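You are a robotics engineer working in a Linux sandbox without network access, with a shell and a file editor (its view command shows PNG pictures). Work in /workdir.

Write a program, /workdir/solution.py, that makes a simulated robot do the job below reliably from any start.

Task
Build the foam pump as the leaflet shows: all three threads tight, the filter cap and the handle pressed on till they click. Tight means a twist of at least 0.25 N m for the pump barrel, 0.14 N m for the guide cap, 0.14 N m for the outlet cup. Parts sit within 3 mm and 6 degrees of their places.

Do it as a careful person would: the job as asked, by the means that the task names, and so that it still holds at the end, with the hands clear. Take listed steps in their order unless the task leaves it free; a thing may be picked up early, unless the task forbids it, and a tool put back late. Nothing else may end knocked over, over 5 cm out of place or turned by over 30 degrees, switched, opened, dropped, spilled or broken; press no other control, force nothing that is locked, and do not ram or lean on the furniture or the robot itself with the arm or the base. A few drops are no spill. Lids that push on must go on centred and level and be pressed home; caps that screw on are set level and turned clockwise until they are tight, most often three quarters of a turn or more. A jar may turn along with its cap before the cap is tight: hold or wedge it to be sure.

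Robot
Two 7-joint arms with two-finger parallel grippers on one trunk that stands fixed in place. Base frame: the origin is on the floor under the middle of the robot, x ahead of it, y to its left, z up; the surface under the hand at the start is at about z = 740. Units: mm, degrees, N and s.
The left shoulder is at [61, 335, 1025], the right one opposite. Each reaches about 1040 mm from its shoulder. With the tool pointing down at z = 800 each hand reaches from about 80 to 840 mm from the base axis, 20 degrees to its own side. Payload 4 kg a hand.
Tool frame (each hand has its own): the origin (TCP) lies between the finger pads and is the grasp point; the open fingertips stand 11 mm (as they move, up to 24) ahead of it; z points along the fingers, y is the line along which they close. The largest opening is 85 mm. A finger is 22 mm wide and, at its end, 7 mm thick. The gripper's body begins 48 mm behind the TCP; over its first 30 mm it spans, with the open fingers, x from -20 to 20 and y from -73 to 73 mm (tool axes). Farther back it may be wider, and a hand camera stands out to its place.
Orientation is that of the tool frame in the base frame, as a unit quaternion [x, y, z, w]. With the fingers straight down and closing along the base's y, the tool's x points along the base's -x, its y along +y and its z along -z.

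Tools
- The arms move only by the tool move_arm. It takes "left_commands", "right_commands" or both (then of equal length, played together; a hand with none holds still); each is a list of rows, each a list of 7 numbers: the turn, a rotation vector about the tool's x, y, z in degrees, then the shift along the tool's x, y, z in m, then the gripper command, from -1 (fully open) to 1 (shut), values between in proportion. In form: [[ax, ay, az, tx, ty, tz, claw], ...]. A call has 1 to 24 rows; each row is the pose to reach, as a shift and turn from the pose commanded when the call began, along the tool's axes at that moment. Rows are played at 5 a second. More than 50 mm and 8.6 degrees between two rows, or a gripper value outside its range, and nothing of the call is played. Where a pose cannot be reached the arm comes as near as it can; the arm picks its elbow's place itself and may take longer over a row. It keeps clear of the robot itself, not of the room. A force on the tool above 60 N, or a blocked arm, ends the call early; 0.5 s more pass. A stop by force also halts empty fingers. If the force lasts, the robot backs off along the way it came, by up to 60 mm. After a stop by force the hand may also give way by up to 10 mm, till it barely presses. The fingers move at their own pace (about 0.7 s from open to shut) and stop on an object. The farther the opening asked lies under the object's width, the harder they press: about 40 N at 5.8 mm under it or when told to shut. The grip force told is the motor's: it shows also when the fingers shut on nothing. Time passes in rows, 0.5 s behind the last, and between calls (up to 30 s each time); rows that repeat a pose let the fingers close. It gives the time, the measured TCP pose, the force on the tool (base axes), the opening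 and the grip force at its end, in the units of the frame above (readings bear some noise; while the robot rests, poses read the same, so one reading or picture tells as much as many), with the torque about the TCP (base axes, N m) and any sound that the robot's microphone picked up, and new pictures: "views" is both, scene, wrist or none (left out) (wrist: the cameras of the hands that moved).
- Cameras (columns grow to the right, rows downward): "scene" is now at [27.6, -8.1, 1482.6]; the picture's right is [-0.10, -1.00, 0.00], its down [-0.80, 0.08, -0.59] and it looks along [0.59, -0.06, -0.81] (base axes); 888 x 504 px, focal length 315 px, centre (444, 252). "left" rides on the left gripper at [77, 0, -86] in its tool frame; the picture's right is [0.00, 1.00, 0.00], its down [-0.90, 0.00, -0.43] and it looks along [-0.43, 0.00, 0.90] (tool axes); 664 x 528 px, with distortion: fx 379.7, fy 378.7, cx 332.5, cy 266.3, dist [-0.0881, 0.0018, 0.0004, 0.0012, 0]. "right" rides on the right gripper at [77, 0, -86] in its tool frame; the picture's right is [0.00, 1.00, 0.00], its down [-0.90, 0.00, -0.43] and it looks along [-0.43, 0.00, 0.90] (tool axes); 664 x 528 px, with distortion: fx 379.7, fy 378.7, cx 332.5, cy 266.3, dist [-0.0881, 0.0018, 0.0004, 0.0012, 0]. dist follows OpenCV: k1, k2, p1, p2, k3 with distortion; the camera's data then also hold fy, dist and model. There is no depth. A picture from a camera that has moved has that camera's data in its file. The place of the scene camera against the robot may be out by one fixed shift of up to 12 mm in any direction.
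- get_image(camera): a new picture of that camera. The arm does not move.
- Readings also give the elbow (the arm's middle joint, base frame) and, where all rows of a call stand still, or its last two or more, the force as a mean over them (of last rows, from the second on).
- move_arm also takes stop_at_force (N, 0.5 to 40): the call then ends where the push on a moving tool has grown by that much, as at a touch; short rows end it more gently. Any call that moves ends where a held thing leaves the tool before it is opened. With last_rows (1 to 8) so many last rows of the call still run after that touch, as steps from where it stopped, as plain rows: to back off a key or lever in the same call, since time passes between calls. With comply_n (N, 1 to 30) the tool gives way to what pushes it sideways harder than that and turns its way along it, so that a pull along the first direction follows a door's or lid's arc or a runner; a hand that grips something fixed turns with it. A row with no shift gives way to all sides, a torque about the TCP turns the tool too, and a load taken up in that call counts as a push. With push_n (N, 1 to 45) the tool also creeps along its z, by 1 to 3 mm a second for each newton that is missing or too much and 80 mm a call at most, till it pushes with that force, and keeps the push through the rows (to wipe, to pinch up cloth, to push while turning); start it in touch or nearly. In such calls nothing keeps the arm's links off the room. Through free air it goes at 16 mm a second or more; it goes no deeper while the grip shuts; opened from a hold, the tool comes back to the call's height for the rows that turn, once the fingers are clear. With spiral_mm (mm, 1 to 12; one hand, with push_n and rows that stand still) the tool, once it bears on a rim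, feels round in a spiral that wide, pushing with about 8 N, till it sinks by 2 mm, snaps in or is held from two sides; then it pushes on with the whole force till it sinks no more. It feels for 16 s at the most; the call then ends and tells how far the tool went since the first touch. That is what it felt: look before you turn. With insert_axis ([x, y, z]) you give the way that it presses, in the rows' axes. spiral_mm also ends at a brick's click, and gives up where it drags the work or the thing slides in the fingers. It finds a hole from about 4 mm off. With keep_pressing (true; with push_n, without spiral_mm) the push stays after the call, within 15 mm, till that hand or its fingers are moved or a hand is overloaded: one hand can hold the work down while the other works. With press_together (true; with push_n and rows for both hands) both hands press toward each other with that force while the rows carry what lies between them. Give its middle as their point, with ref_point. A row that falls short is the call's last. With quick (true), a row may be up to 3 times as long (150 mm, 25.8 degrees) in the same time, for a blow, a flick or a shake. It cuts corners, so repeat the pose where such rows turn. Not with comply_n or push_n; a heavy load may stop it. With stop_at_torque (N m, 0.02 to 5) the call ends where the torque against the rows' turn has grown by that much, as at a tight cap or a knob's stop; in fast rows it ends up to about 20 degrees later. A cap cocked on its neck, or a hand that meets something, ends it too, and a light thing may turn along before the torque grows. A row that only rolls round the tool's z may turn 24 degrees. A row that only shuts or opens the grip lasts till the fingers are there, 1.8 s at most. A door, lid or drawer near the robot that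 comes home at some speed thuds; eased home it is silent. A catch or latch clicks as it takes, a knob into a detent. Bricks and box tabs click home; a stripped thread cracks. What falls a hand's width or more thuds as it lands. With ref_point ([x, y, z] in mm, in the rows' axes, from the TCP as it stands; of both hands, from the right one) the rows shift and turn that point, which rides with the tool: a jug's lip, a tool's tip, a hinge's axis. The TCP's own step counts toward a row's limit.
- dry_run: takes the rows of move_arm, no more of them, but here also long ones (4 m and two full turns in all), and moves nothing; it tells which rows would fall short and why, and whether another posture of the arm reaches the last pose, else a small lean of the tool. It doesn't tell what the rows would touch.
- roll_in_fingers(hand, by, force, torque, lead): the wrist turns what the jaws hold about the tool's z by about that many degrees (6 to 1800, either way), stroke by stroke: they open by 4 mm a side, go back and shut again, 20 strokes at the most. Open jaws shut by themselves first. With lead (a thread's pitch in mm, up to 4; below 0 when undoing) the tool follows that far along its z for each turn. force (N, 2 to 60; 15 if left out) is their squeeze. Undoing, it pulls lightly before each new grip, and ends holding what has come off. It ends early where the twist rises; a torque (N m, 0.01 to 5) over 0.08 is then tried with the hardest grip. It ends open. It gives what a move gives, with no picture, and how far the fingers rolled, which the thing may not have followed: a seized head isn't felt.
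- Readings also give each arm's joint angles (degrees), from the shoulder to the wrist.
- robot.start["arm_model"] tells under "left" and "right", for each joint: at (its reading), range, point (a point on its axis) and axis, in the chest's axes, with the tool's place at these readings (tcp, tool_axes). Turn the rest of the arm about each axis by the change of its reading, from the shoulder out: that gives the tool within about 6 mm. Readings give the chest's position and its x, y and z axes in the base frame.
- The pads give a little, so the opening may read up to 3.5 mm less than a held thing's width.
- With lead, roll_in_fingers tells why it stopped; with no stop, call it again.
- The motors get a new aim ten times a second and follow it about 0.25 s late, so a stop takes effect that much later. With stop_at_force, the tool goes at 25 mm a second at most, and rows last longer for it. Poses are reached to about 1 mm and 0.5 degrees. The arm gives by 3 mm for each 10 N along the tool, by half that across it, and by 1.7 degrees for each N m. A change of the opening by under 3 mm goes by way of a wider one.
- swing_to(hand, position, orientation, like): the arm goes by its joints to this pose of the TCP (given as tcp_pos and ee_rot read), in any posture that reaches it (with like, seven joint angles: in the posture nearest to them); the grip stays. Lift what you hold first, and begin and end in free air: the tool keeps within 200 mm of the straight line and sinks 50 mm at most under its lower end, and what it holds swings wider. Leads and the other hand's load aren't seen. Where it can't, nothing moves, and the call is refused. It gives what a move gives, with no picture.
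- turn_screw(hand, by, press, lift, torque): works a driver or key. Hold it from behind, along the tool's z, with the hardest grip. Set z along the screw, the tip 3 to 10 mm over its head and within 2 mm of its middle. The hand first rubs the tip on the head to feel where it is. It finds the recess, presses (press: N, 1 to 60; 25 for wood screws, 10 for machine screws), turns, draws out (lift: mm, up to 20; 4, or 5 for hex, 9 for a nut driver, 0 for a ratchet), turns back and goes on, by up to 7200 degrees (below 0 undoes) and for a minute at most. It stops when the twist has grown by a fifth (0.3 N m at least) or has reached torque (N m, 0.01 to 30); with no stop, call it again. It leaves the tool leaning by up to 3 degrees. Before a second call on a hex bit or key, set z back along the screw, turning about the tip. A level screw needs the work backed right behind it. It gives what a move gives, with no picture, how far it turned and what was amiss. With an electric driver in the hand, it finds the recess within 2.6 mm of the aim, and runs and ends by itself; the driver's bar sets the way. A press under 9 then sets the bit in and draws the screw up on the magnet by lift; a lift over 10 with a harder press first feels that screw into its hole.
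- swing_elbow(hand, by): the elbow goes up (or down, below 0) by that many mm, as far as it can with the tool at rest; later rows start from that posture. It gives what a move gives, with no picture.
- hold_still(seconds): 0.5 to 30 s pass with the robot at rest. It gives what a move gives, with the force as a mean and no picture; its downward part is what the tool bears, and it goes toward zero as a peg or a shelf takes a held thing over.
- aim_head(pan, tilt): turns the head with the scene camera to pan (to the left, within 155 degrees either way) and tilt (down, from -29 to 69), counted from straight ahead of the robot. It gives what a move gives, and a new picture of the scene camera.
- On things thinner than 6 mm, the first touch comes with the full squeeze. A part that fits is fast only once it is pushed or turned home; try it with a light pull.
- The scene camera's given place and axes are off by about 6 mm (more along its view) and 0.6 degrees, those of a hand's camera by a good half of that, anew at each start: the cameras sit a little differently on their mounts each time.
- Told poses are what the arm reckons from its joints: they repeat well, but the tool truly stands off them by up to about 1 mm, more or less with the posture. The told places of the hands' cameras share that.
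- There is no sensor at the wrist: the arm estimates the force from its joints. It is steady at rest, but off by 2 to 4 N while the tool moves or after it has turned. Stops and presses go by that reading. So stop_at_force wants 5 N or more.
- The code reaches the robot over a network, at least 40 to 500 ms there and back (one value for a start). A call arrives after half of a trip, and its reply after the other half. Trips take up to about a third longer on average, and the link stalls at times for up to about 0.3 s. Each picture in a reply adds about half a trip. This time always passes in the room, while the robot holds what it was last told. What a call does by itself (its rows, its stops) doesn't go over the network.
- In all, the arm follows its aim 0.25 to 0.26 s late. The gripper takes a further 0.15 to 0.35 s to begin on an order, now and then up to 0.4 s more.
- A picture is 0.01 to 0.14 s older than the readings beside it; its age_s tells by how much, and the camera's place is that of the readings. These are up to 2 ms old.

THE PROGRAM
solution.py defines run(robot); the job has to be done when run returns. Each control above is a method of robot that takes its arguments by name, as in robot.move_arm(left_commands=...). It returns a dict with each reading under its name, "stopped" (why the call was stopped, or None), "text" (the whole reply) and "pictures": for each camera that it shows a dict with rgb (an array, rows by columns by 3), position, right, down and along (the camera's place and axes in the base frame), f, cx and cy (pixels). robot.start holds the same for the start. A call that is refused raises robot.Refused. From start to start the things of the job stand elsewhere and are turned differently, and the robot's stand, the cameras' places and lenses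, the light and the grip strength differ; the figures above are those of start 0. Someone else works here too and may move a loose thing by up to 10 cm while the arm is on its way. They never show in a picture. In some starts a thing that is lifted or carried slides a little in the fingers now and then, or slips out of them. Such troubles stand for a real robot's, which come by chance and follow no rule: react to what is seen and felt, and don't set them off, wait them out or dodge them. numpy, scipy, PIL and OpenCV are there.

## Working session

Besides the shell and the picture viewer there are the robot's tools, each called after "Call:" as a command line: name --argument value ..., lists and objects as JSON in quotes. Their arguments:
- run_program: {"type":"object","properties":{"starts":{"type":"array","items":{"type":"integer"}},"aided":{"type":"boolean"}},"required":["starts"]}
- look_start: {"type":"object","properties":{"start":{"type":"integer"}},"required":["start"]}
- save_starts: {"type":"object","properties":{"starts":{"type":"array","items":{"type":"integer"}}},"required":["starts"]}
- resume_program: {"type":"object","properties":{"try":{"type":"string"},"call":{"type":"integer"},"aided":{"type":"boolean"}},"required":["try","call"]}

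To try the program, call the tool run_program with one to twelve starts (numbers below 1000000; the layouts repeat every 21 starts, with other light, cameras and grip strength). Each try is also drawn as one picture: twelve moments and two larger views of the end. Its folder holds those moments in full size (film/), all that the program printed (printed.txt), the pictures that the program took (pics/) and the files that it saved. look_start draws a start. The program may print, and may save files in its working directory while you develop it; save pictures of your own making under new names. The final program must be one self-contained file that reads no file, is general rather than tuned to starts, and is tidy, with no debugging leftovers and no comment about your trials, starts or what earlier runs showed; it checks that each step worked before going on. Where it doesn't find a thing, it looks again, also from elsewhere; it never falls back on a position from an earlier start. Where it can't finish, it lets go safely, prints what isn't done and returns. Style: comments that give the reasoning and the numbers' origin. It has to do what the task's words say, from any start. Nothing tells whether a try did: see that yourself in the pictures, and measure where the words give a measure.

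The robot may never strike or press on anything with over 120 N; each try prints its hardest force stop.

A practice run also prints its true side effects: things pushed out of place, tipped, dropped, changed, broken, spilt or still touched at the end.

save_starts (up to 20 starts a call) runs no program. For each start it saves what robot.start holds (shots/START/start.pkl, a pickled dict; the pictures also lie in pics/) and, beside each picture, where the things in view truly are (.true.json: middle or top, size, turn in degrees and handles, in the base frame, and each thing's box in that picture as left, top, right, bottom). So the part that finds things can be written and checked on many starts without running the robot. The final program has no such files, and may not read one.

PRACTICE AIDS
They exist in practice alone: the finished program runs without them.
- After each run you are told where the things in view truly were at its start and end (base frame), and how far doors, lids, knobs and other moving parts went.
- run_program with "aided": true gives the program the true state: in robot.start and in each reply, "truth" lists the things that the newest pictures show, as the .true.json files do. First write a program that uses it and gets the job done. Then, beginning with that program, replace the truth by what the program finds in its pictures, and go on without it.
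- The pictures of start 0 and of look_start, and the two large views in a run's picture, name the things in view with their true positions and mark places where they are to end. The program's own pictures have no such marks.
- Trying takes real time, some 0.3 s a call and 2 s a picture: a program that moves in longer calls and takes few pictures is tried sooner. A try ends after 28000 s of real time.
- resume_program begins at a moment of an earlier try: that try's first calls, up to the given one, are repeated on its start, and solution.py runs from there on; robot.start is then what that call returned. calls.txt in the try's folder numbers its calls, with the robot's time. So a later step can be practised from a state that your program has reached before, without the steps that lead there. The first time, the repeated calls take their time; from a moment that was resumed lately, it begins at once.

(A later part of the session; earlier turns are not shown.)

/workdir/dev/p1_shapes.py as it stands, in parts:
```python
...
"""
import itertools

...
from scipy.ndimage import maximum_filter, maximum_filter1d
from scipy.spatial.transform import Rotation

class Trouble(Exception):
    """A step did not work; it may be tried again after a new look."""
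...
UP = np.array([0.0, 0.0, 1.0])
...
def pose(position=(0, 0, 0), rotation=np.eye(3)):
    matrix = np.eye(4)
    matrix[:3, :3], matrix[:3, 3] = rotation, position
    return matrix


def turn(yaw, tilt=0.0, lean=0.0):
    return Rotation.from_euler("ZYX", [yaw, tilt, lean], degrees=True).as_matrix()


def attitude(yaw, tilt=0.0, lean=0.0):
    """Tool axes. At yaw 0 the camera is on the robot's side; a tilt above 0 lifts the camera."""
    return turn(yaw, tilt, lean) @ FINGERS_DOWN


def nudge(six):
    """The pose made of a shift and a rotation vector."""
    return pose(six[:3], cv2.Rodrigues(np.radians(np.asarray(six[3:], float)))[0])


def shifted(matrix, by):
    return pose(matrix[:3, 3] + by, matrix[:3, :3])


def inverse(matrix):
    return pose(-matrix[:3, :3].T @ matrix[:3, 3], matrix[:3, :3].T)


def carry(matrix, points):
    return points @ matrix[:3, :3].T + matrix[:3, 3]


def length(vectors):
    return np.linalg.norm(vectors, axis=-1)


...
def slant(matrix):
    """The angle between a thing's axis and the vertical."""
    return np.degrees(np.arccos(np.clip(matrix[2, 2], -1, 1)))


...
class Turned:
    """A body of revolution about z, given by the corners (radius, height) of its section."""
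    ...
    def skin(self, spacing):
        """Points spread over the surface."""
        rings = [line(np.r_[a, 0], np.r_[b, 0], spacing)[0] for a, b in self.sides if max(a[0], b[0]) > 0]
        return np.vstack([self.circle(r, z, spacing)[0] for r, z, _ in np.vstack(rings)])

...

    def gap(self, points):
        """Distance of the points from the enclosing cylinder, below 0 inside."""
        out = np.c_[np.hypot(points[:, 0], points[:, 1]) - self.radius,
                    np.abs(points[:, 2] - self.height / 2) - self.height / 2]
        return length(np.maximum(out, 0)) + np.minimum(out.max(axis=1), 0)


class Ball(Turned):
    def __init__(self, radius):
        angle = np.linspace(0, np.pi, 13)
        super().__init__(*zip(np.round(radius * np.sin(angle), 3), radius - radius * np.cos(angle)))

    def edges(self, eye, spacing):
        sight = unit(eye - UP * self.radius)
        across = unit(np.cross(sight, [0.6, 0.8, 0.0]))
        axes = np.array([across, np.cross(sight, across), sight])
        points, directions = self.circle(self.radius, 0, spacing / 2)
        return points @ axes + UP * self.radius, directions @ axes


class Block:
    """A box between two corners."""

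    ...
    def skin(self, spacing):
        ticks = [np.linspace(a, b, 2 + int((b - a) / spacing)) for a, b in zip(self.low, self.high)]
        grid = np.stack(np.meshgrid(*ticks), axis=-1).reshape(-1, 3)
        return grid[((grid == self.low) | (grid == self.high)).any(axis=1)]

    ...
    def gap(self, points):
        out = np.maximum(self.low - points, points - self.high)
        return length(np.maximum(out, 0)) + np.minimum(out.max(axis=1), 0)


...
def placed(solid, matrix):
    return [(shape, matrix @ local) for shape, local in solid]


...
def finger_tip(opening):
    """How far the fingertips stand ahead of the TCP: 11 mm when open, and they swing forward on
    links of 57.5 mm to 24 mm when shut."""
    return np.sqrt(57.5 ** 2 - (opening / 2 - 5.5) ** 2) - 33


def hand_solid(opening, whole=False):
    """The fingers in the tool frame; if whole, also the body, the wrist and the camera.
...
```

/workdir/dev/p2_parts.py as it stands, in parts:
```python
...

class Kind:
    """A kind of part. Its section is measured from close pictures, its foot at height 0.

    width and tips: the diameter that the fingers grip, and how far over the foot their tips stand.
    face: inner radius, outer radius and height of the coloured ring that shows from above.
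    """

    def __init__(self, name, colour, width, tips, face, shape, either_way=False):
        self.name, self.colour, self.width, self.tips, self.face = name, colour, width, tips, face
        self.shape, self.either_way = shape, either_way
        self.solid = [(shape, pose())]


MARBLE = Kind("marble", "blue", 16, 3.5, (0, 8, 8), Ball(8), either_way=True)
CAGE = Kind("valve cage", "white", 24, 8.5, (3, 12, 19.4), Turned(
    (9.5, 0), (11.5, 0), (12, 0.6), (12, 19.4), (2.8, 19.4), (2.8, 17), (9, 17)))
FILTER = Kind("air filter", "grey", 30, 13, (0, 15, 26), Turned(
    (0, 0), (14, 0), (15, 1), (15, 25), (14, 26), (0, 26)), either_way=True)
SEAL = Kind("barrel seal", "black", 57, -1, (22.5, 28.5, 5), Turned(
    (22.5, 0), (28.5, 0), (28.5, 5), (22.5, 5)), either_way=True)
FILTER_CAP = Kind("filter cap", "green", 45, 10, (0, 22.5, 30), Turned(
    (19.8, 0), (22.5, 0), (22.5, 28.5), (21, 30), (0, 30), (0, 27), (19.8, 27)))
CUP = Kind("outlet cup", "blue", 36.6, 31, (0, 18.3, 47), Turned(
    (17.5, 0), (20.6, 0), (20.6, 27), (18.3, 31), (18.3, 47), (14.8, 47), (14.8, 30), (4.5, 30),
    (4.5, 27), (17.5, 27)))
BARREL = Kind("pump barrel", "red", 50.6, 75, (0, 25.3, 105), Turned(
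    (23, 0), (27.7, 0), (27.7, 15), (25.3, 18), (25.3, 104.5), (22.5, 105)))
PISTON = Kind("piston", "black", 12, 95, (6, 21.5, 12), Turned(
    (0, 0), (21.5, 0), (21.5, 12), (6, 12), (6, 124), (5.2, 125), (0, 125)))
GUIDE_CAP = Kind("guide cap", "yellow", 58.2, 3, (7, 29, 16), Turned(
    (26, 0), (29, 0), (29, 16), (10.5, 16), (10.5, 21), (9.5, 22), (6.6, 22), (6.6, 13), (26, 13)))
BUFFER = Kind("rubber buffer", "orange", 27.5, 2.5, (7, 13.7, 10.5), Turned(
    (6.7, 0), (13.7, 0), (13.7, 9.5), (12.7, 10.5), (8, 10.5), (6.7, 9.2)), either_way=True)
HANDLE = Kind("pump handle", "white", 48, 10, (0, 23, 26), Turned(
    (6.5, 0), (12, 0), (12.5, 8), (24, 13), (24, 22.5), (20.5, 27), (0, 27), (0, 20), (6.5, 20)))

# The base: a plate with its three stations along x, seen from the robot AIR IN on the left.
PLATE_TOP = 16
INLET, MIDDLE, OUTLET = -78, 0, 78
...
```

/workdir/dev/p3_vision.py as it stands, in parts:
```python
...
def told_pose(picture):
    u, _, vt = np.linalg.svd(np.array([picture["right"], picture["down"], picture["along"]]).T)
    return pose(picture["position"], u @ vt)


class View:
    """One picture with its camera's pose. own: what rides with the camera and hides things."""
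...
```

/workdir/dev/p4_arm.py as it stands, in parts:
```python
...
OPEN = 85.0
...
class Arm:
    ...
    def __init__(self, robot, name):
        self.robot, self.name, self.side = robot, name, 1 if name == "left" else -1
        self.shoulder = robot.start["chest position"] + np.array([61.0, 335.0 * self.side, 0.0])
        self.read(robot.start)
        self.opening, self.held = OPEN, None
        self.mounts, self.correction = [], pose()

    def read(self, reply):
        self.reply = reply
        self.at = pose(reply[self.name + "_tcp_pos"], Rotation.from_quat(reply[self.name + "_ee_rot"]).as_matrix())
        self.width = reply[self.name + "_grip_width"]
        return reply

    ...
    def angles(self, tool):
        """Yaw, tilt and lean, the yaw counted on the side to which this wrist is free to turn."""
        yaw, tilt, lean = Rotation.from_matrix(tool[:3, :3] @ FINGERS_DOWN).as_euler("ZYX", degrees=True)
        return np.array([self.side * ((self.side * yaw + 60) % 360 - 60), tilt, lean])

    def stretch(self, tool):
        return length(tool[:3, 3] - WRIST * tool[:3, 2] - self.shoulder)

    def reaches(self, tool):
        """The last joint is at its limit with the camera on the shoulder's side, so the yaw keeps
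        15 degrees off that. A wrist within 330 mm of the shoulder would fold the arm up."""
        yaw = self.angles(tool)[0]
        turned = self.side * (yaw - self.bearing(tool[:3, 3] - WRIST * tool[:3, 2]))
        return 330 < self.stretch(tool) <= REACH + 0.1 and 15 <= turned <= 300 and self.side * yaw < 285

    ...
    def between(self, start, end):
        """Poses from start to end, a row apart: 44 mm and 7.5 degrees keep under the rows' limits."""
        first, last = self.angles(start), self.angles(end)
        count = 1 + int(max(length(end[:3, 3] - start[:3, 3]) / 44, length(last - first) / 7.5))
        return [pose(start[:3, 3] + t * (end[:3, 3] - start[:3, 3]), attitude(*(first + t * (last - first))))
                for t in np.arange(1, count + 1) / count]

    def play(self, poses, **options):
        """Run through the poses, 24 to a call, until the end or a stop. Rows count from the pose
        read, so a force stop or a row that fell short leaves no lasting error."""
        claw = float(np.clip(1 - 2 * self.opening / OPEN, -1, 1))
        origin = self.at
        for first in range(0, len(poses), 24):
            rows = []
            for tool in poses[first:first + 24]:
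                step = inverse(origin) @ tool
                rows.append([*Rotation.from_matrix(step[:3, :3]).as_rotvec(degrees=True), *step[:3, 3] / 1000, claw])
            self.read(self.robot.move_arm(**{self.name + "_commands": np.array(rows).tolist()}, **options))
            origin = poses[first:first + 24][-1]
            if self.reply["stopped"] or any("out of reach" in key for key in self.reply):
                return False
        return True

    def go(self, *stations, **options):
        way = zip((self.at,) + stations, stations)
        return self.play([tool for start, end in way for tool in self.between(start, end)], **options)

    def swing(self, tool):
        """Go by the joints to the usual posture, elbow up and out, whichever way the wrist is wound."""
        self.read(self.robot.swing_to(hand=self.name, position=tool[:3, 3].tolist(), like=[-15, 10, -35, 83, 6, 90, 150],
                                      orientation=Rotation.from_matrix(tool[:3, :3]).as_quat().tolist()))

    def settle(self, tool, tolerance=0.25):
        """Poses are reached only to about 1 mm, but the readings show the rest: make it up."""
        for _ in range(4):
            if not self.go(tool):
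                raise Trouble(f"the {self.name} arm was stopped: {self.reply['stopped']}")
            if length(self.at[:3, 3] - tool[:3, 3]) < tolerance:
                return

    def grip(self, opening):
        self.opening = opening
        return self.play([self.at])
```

View /tmp/m.png

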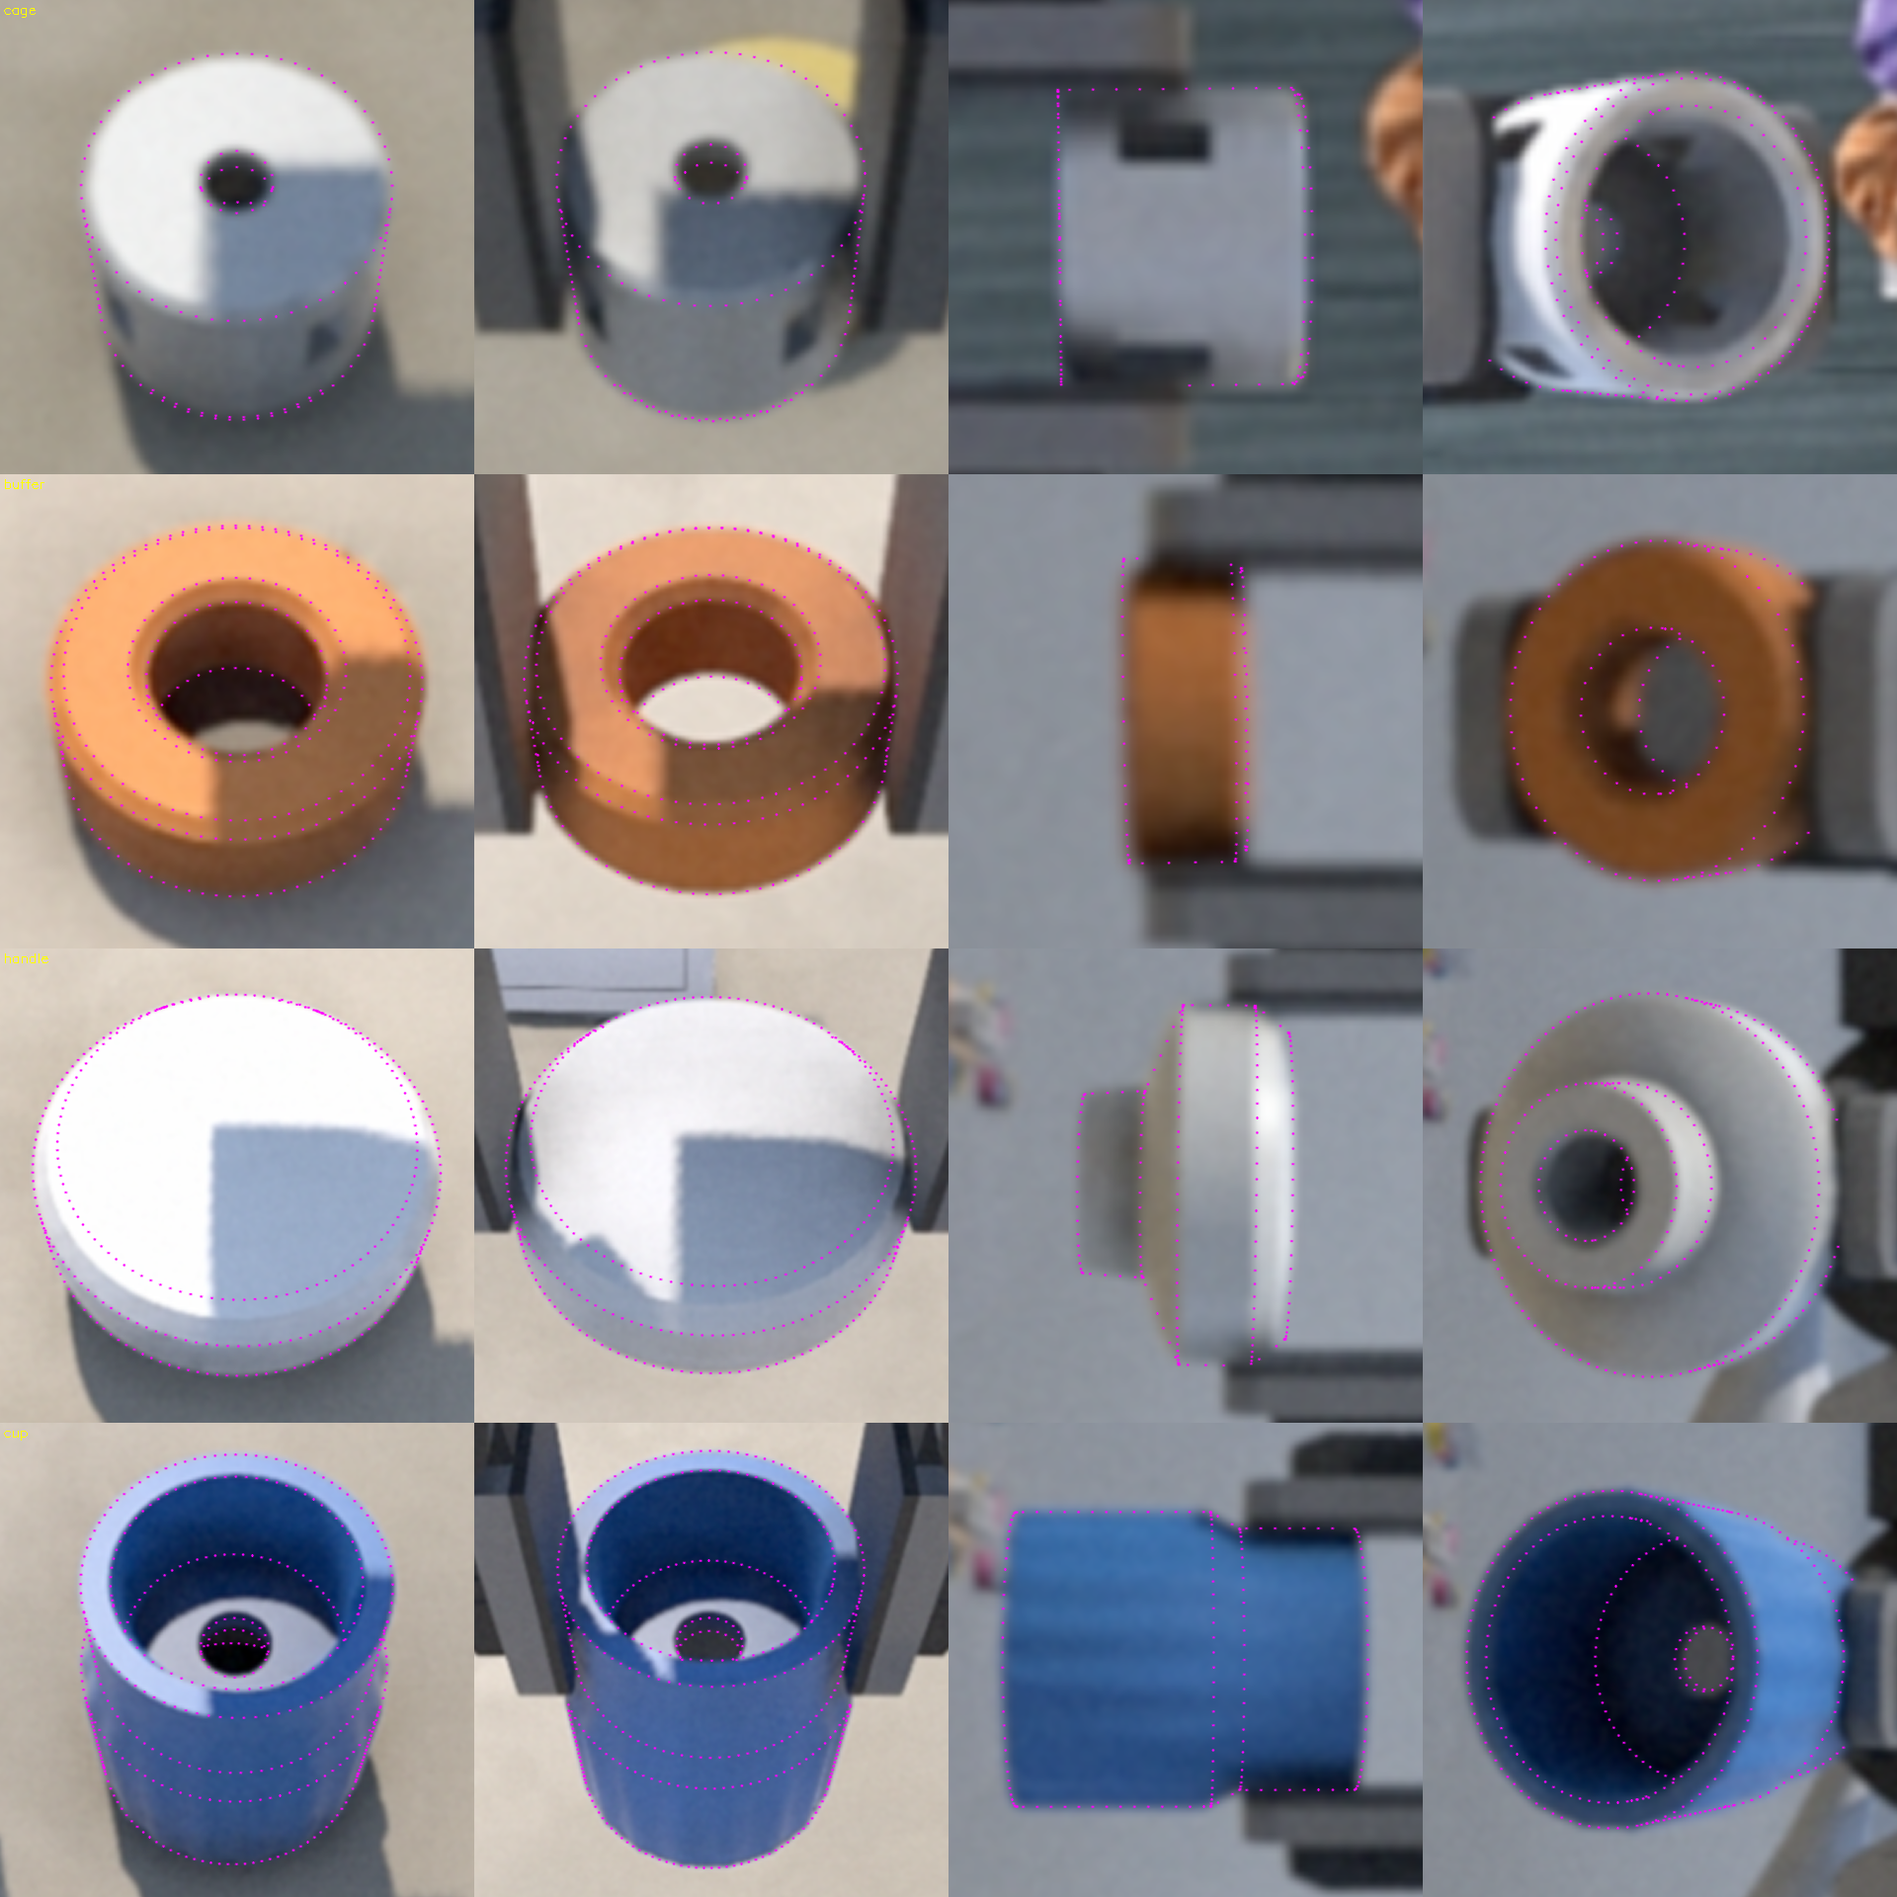

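```bash
cd /workdir/dev; python3 - <<'EOF'
s=open('p1_shapes.py').read()
old=s[s.index('    def gap(self, points):\n        """Distance of the points from the enclosing'):s.index('class Ball')]
new='''    def gap(self, points):
        """Distance of the points from the surface; far off, from the enclosing cylinder."""
        flat = np.c_[np.hypot(points[:, 0], points[:, 1]), points[:, 2]]
        gaps = length(np.maximum(np.maximum(flat - (self.radius, self.height), -flat), 0))
        near = gaps < 30
        a, side = self.section, np.roll(self.section, -1, axis=0) - self.section
        off = flat[near, None] - a
        share = np.clip((off * side).sum(axis=2) / (side * side).sum(axis=1), 0, 1)
        gaps[near] = length(off - share[..., None] * side).min(axis=1)
        return gaps

    def rests(self):
        """The poses in which it can lie on a level surface at height 0, upright first: one for
        each side of the section's convex hull that is long enough to carry it."""
        both = np.vstack([self.section, self.section * (-1, 1)])
        hull = ConvexHull(both)
        sides = [(np.degrees(np.arctan2(abs(r), -z)), -offset) for (r, z, offset), (i, j)
                 in zip(hull.equations, hull.simplices) if r > -1e-6 and length(both[i] - both[j]) > 8]
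        return [pose(UP * height, turn(0, angle)) for angle, height in sorted(sides)]


'''
s=s.replace(old,new).replace("from scipy.spatial.transform","from scipy.spatial import ConvexHull\nfrom scipy.spatial.transform")
s=s.replace('''        return points @ axes + UP * self.radius, directions @ axes
''','''        return points @ axes + UP * self.radius, directions @ axes

    def rests(self):
        return [pose()]
''')
open('p1_shapes.py','w').write(s)

s=open('p2_parts.py').read()
i=s.index('class Kind');j=s.index('# The base:')
s=s[:i]+'''class Kind:
    """A kind of part. Its section is measured from close pictures, its foot at height 0.

    width, grip: the diameter that the fingers hold, and the height of the hold's middle.
    depth: how far the fingertips should reach past that middle.
    """

    def __init__(self, name, colour, width, grip, depth, shape, either_way=False):
        self.name, self.colour, self.width, self.grip, self.depth = name, colour, width, grip, depth
        self.shape, self.either_way = shape, either_way
        self.solid = [(shape, pose())]


MARBLE = Kind("marble", "blue", 16, 8, 6, Ball(8), either_way=True)
CAGE = Kind("valve cage", "white", 23.6, 13, 5.5, Turned(
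    (9.3, 0), (11.2, 0), (11.8, 0.6), (11.8, 19.3), (2.7, 19.3), (2.7, 17), (9, 17)))
FILTER = Kind("air filter", "grey", 30, 19, 6, Turned(
    (0, 0), (14, 0), (15, 1), (15, 25), (14, 26), (0, 26)), either_way=True)
SEAL = Kind("barrel seal", "black", 57, 2.5, 6, Turned(
    (22.5, 0), (28.5, 0), (28.5, 5), (22.5, 5)), either_way=True)
FILTER_CAP = Kind("filter cap", "green", 45, 19, 11, Turned(
    (19.8, 0), (22.5, 0), (22.5, 28.5), (21, 30), (0, 30), (0, 27), (19.8, 27)))
CUP = Kind("outlet cup", "blue", 41.2, 19, 11, Turned(
    (17.5, 0), (20.6, 0), (20.6, 27), (18.3, 31), (18.3, 47), (14.8, 47), (14.8, 29), (11.5, 29), (11.5, 31),
    (4.2, 31), (4.2, 27), (17.5, 27)))
BARREL = Kind("pump barrel", "red", 50.6, 85, 15, Turned(
    (23, 0), (27.7, 0), (27.7, 15), (25.3, 18), (25.3, 104.5), (22.5, 105)))
PISTON = Kind("piston", "black", 12, 105, 16, Turned(
    (0, 0), (21.5, 0), (21.5, 12), (6, 12), (6, 124), (5.2, 125), (0, 125)))
GUIDE_CAP = Kind("guide cap", "yellow", 58.2, 9, 7, Turned(
    (26, 0), (29, 0), (29, 16), (10.5, 16), (10.5, 21), (9.5, 22), (6.6, 22), (6.6, 13), (26, 13)))
BUFFER = Kind("rubber buffer", "orange", 27.5, 5.5, 4, Turned(
    (6.7, 0), (13.7, 0), (13.7, 9.5), (12.7, 10.5), (8, 10.5), (6.7, 9.2)), either_way=True)
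HANDLE = Kind("pump handle", "white", 48, 18, 10, Turned(
    (6.5, 0), (12, 0), (12.5, 8), (24, 13), (24, 22.5), (21.5, 26.5), (0, 27), (0, 20), (6.5, 20)))

'''+s[j:]+'''
# The board has two rails across it; its frame is that of the seal that lies on them.
RAIL_TOP, BOARD_TOP = 18, 10
BOARD = [(Block((-39, -38, 0), (141, 38, BOARD_TOP)), pose())] + [
    (Block((x - 2.5, -33, 0), (x + 2.5, 33, RAIL_TOP)), pose()) for x in (-13, 13)]


class Part:
    """A step of the leaflet, and where its part is. Heights count from the table.

    level: the part's foot when it is home. mouth: the top of what it goes into or over.
    rim: what the fingertips must stay above. twist: for a thread, the least torque asked for.
    """

    def __init__(self, kind, station, level, mouth, rim, twist=None, clicks=False):
        self.kind, self.station, self.level, self.mouth, self.rim = kind, station, level, mouth, rim
        self.twist, self.clicks = twist, clicks
        self.at, self.fitted = None, False

    def seat(self, base):
        return base @ pose((self.station, 0, self.level))


def leaflet_steps():
    return [Part(MARBLE, MIDDLE, 35.2, 44, 44), Part(MARBLE, OUTLET, 36.3, 45, 45),
            Part(CAGE, MIDDLE, 37.3, 51.5, 44), Part(CAGE, OUTLET, 38.4, 52.5, 45),
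            Part(FILTER, INLET, PLATE_TOP, 32, 32), Part(SEAL, MIDDLE, 26, 57, 26),
            Part(FILTER_CAP, INLET, PLATE_TOP, 42, PLATE_TOP, clicks=True), Part(CUP, OUTLET, 32, 58, 32, twist=0.14),
            Part(BARREL, MIDDLE, 31, 57, 31, twist=0.25), Part(PISTON, MIDDLE, 56.6, 136, 136),
            Part(GUIDE_CAP, MIDDLE, 123, 182, 0, twist=0.14), Part(BUFFER, MIDDLE, 145, 182, 139),
            Part(HANDLE, MIDDLE, 162, 182, 0, clicks=True)]
'''
open('p2_parts.py','w').write(s)

s=open('p4_arm.py').read()
s=s.replace('''        self.opening, self.held = OPEN, None
        self.mounts, self.correction = [], pose()
''','''        self.aim, self.opening, self.held, self.hold = self.at, OPEN, None, None
        self.camera = inverse(self.at) @ told_pose(robot.start["pictures"][name])
''')
i=s.index('    def play(')
s=s[:i]+'''    def play(self, poses, **options):
        """Run through the poses, 24 to a call. False if the arm was stopped or fell short."""
        claw = float(np.clip(1 - 2 * self.opening / OPEN, -1, 1))
        for first in range(0, len(poses), 24):
            moves = [inverse(self.aim) @ tool for tool in poses[first:first + 24]]
            rows = [[*Rotation.from_matrix(move[:3, :3]).as_rotvec(degrees=True), *move[:3, 3] / 1000, claw]
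                    for move in moves]
            self.read(self.robot.move_arm(**{self.name + "_commands": np.array(rows).tolist()}, **options))
            whole = not self.reply["stopped"] and not any("out of reach" in key for key in self.reply)
            self.aim = self.aim @ moves[-1] if whole and "push_n" not in options else self.at
            if not whole:
                return False
        return True

    def go(self, tool, **options):
        return self.play(self.between(self.aim, tool), **options)

    def glide(self, poses, **options):
        """Move through free air and come to rest. Rows count from the pose last commanded, which
        is not told; the reading scatters round it by 0.3 mm, so the reckoning moves halfway to it."""
        if not self.play(poses + poses[-1:], **options):
            raise Trouble(f"the {self.name} arm did not get there: {self.reply['stopped'] or 'out of reach'}")
        off = inverse(self.aim) @ self.at
        share = 0.5 if length(off[:3, 3]) < 1.3 else 0.9
        self.aim = self.aim @ nudge(share * np.r_[off[:3, 3], Rotation.from_matrix(off[:3, :3]).as_rotvec(degrees=True)])

    def settle(self, tool):
        """Go to a pose as exactly as the joints allow: they do not follow steps under 0.5 mm."""
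        for _ in range(3):
            self.glide(self.between(self.aim, tool))
            if length(self.at[:2, 3] - tool[:2, 3]) < 0.5:
                return

    def swing(self, tool):
        """Go by the joints to the usual posture, elbow up and out, whichever way the wrist is wound."""
        self.read(self.robot.swing_to(hand=self.name, position=tool[:3, 3].tolist(), like=[-15, 10, -35, 83, 6, 90, 150],
                                      orientation=Rotation.from_matrix(tool[:3, :3]).as_quat().tolist()))
        self.aim = self.at

    def grip(self, opening):
        self.opening = opening
        self.play([self.aim])

    def look(self):
        """A picture with the readings of the same moment."""
        self.glide([self.aim], views="wrist")
        return View(self.reply["pictures"][self.name], self.at @ self.camera, placed(hand_solid(self.width), self.at))

    def cloud(self):
        """Points over the hand and what it holds, in the tool frame."""
        if self.held is None:
            return hand_cloud(round(self.opening))
        return np.vstack([hand_cloud(round(self.held.kind.width)), carry(self.hold, self.held.kind.shape.skin(10))])
'''
open('p4_arm.py','w').write(s)
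s=open('p1_shapes.py').read()
s+='''

@functools.lru_cache(maxsize=None)
def hand_cloud(opening):
    """Points over the whole hand, the closer the nearer to the fingertips."""
    return np.vstack([block.skin(6 if block.high[2] > 0 else 16) for block, _ in hand_solid(opening, whole=True)])
'''
s=s.replace("import itertools","import functools\nimport itertools")
open('p1_shapes.py','w').write(s)
EOF
cat > p6_job.py <<'EOF'


# --------------------------------------------------------------------------------- the grips

def lowest_corner(tool, opening):
    """The height of the fingertips' lowest corner."""
    return min(carry(tool, np.array([[x, 0, finger_tip(opening)] for x in (-11, 11)]))[:, 2])


def holds(kind, tilt):
    """Poses of a part in the tool frame with the tool tilted against its axis, the firmest first.
    The hold's middle may move towards a corner of the pads, to keep that corner off the table."""
    axes = attitude(0, tilt)
    spots = sorted(itertools.product((0, -4, 4, -7, 7), np.arange(kind.depth, 1.4, -1.0)),
                   key=lambda spot: 0.4 * abs(spot[0]) - spot[1])
    return [inverse(pose(UP * kind.grip - axes @ (across, 0, finger_tip(kind.width) - depth), axes))
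            for across, depth in spots]


def tool_for(target, hold, yaw):
    """The tool's pose that puts the held part at the target, turned about its axis to about this yaw."""
    tool = target @ inverse(hold)
    closing = (np.cos(np.radians(yaw + 90)), np.sin(np.radians(yaw + 90)), 0) @ target[:3, :3]
    now = tool[:3, 1] @ target[:3, :3]
    spin = np.degrees(np.arctan2(closing[1], closing[0]) - np.arctan2(now[1], now[0]))
    return target @ pose(rotation=turn(spin)) @ inverse(hold)


class Plan:
    """A way to move a part: the arm, the tool's pose for the grip, where the part goes and at what yaw."""

    def __init__(self, arm, grasp, target, yaw, final):
        self.arm, self.grasp, self.target, self.yaw, self.final = arm, grasp, target, yaw, final


class Job(Bench):
    ROOM = 18  # the fingers come down this much wider than the part

    def clear(self, tool, opening, obstacles):
        """The hand's clearance at a pose and on the last of its way down to it."""
        cloud = carry(tool, hand_cloud(round(opening)))
        return gap(obstacles, np.vstack([cloud, cloud + 25 * UP]))

    def grasps(self, part):
        """(cost, arm, yaw, tool's tilt, part's slant in the same sense) of each way to come at a part."""
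        axis, found = part.at[:3, 2], []
        if 6 < slant(part.at) < 174:
            yaw = np.degrees(np.arctan2(axis[1], axis[0]))
            ways = [(yaw, slant(part.at)), (yaw + 180, -slant(part.at))]
        else:
            ways = [(yaw, 180 * round(slant(part.at) / 180)) for yaw in range(0, 360, 15)]
        # Tilted the other way than -28 degrees, the camera would meet the table.
        for arm, (yaw, lie), tilt in itertools.product(self.arms, ways, (0, -10, 10, -19, 19, -27, 30, 45, 60, 70)):
            tool = pose(carry(part.at, UP * part.kind.grip), attitude(yaw, tilt))
            tool = tool @ pose(UP * (part.kind.depth - finger_tip(part.kind.width)))
            if arm.reaches(tool) and arm.reaches(shifted(tool, 40 * UP)):
                cost = abs(tilt) + arm.stretch(tool) / 25 + abs(arm.side * arm.angles(tool)[0] - 30) / 25
                found.append((cost, arm, yaw, tilt, lie))
        return sorted(found, key=lambda grasp: grasp[0])

    def grasp_pose(self, part, yaw, tilt, lie, rest, obstacles):
        """The tool's pose and the hold for a grasp that is free, also with the part set down in rest."""
        kind = part.kind
        floor = self.floor(part.at[:3, 3]) + 1
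        for hold in holds(kind, tilt - lie):
            tool = tool_for(part.at, hold, yaw)
            low = lowest_corner(rest @ inverse(hold), kind.width) if rest is not None else 1
            if lowest_corner(tool, kind.width) >= floor and low >= 0.9:
                cloud = carry(tool, hand_cloud(round(kind.width + self.ROOM)))
                if (self.clear(tool, kind.width + self.ROOM, obstacles) > 3.5 and cloud[:, 2].min() > self.table
                        and gap(placed(kind.solid, part.at), cloud) > 3):
                    return tool, hold
                break
        return None, None

    def yaw_at(self, arm, part, hold, target, rise, near):
        """A yaw at which the arm reaches the target, and that much above it, with the hand clear."""
        obstacles, options = self.obstacles(part), []
        for yaw in arm.side * np.arange(-45, 285, 15):
            tool = tool_for(target, hold, yaw)
            if arm.reaches(tool) and arm.reaches(shifted(tool, rise * UP)):
                options.append((abs(yaw - near) / 15 + max(arm.stretch(tool) - 600, 0) / 15, yaw, tool))
        for _, yaw, tool in sorted(options, key=lambda option: option[0]):
            lift = max(self.table + part.rim + 4 - lowest_corner(tool, part.kind.width), 0) if rise > 20 else 0
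            if self.clear(shifted(tool, lift * UP), part.kind.width + 10, obstacles) > 3.5:
                return yaw
        return None

    def plan_fit(self, part, arms):
        """Straight into the seat. Threads and catches want the tool upright; other parts go in
        upright themselves also from a tilted tool, which reaches farther."""
        limit = 0 if part.twist or part.clicks or part.kind is SEAL else 30 if part.kind is MARBLE else 19
        obstacles, hopeless = self.obstacles(part), set()
        for _, arm, yaw, tilt, lie in self.grasps(part):
            if arm not in arms or abs(lie) > 0 or abs(tilt) > limit or (arm, tilt) in hopeless:
                continue
            tool, hold = self.grasp_pose(part, yaw, tilt, lie, None, obstacles)
            if tool is not None:
                seat = part.seat(self.base)
                there = self.yaw_at(arm, part, hold, seat, part.mouth - part.level + 21, arm.angles(tool)[0])
                if there is not None:
                    return Plan(arm, tool, seat, there, True)
                hopeless.add((arm, tilt))
        return None

    def free_spots(self, part):
        """Bare places on the table, those first that lie on the part's way and near both arms."""
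        spots = np.array([(x, y, self.table) for x in range(340, 761, 30) for y in range(-420, 421, 30)], float)
        room = np.min([shape.gap(carry(inverse(at), spots + 8 * UP)) for shape, at in self.obstacles(part)], axis=0)
        way = length(spots - part.at[:3, 3]) + 1.5 * length(spots - self.base[:3, 3]) - 4 * np.minimum(room, 110)
        return [spots[i] for i in way.argsort() if room[i] > part.kind.shape.radius + 45]

    def plan_stand(self, part, arms):
        """To a free spot, upright and where an arm can take it on to its seat. The tool can turn a
        part by about 100 degrees, so one that is upside down is first laid on its side."""
        kind, obstacles = part.kind, self.obstacles(part)
        side = min(kind.shape.rests(), key=lambda rest: abs(slant(rest) - 90))
        spots = [spot for spot in self.free_spots(part)
                 if self.plan_fit(part.moved_to(pose(spot)), self.arms)][:12]
        for rest in (pose(), side):
            options = []
            for cost, arm, yaw, tilt, lie in self.grasps(part):
                for sense in (1, -1):
                    after = (tilt - lie + sense * slant(rest) + 180) % 360 - 180
                    if arm in arms and -28 < after < 76 and (slant(rest) == 0 or abs(lie) > 110):
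                        options.append((cost + abs(after) / 2, arm, yaw, tilt, lie, sense))
            for _, arm, yaw, tilt, lie, sense in sorted(options, key=lambda option: option[0]):
                lying = pose(rest[:3, 3], turn(0, sense * slant(rest)))
                tool, hold = self.grasp_pose(part, yaw, tilt, lie, lying, obstacles)
                for spot in spots if tool is not None else ():
                    target = shifted(lying, spot)
                    there = self.yaw_at(arm, part, hold, target, 20, arm.angles(tool)[0])
                    if there is not None:
                        return Plan(arm, tool, target, there, False)
        return None
EOF
echo
```

```text
(no output)
```

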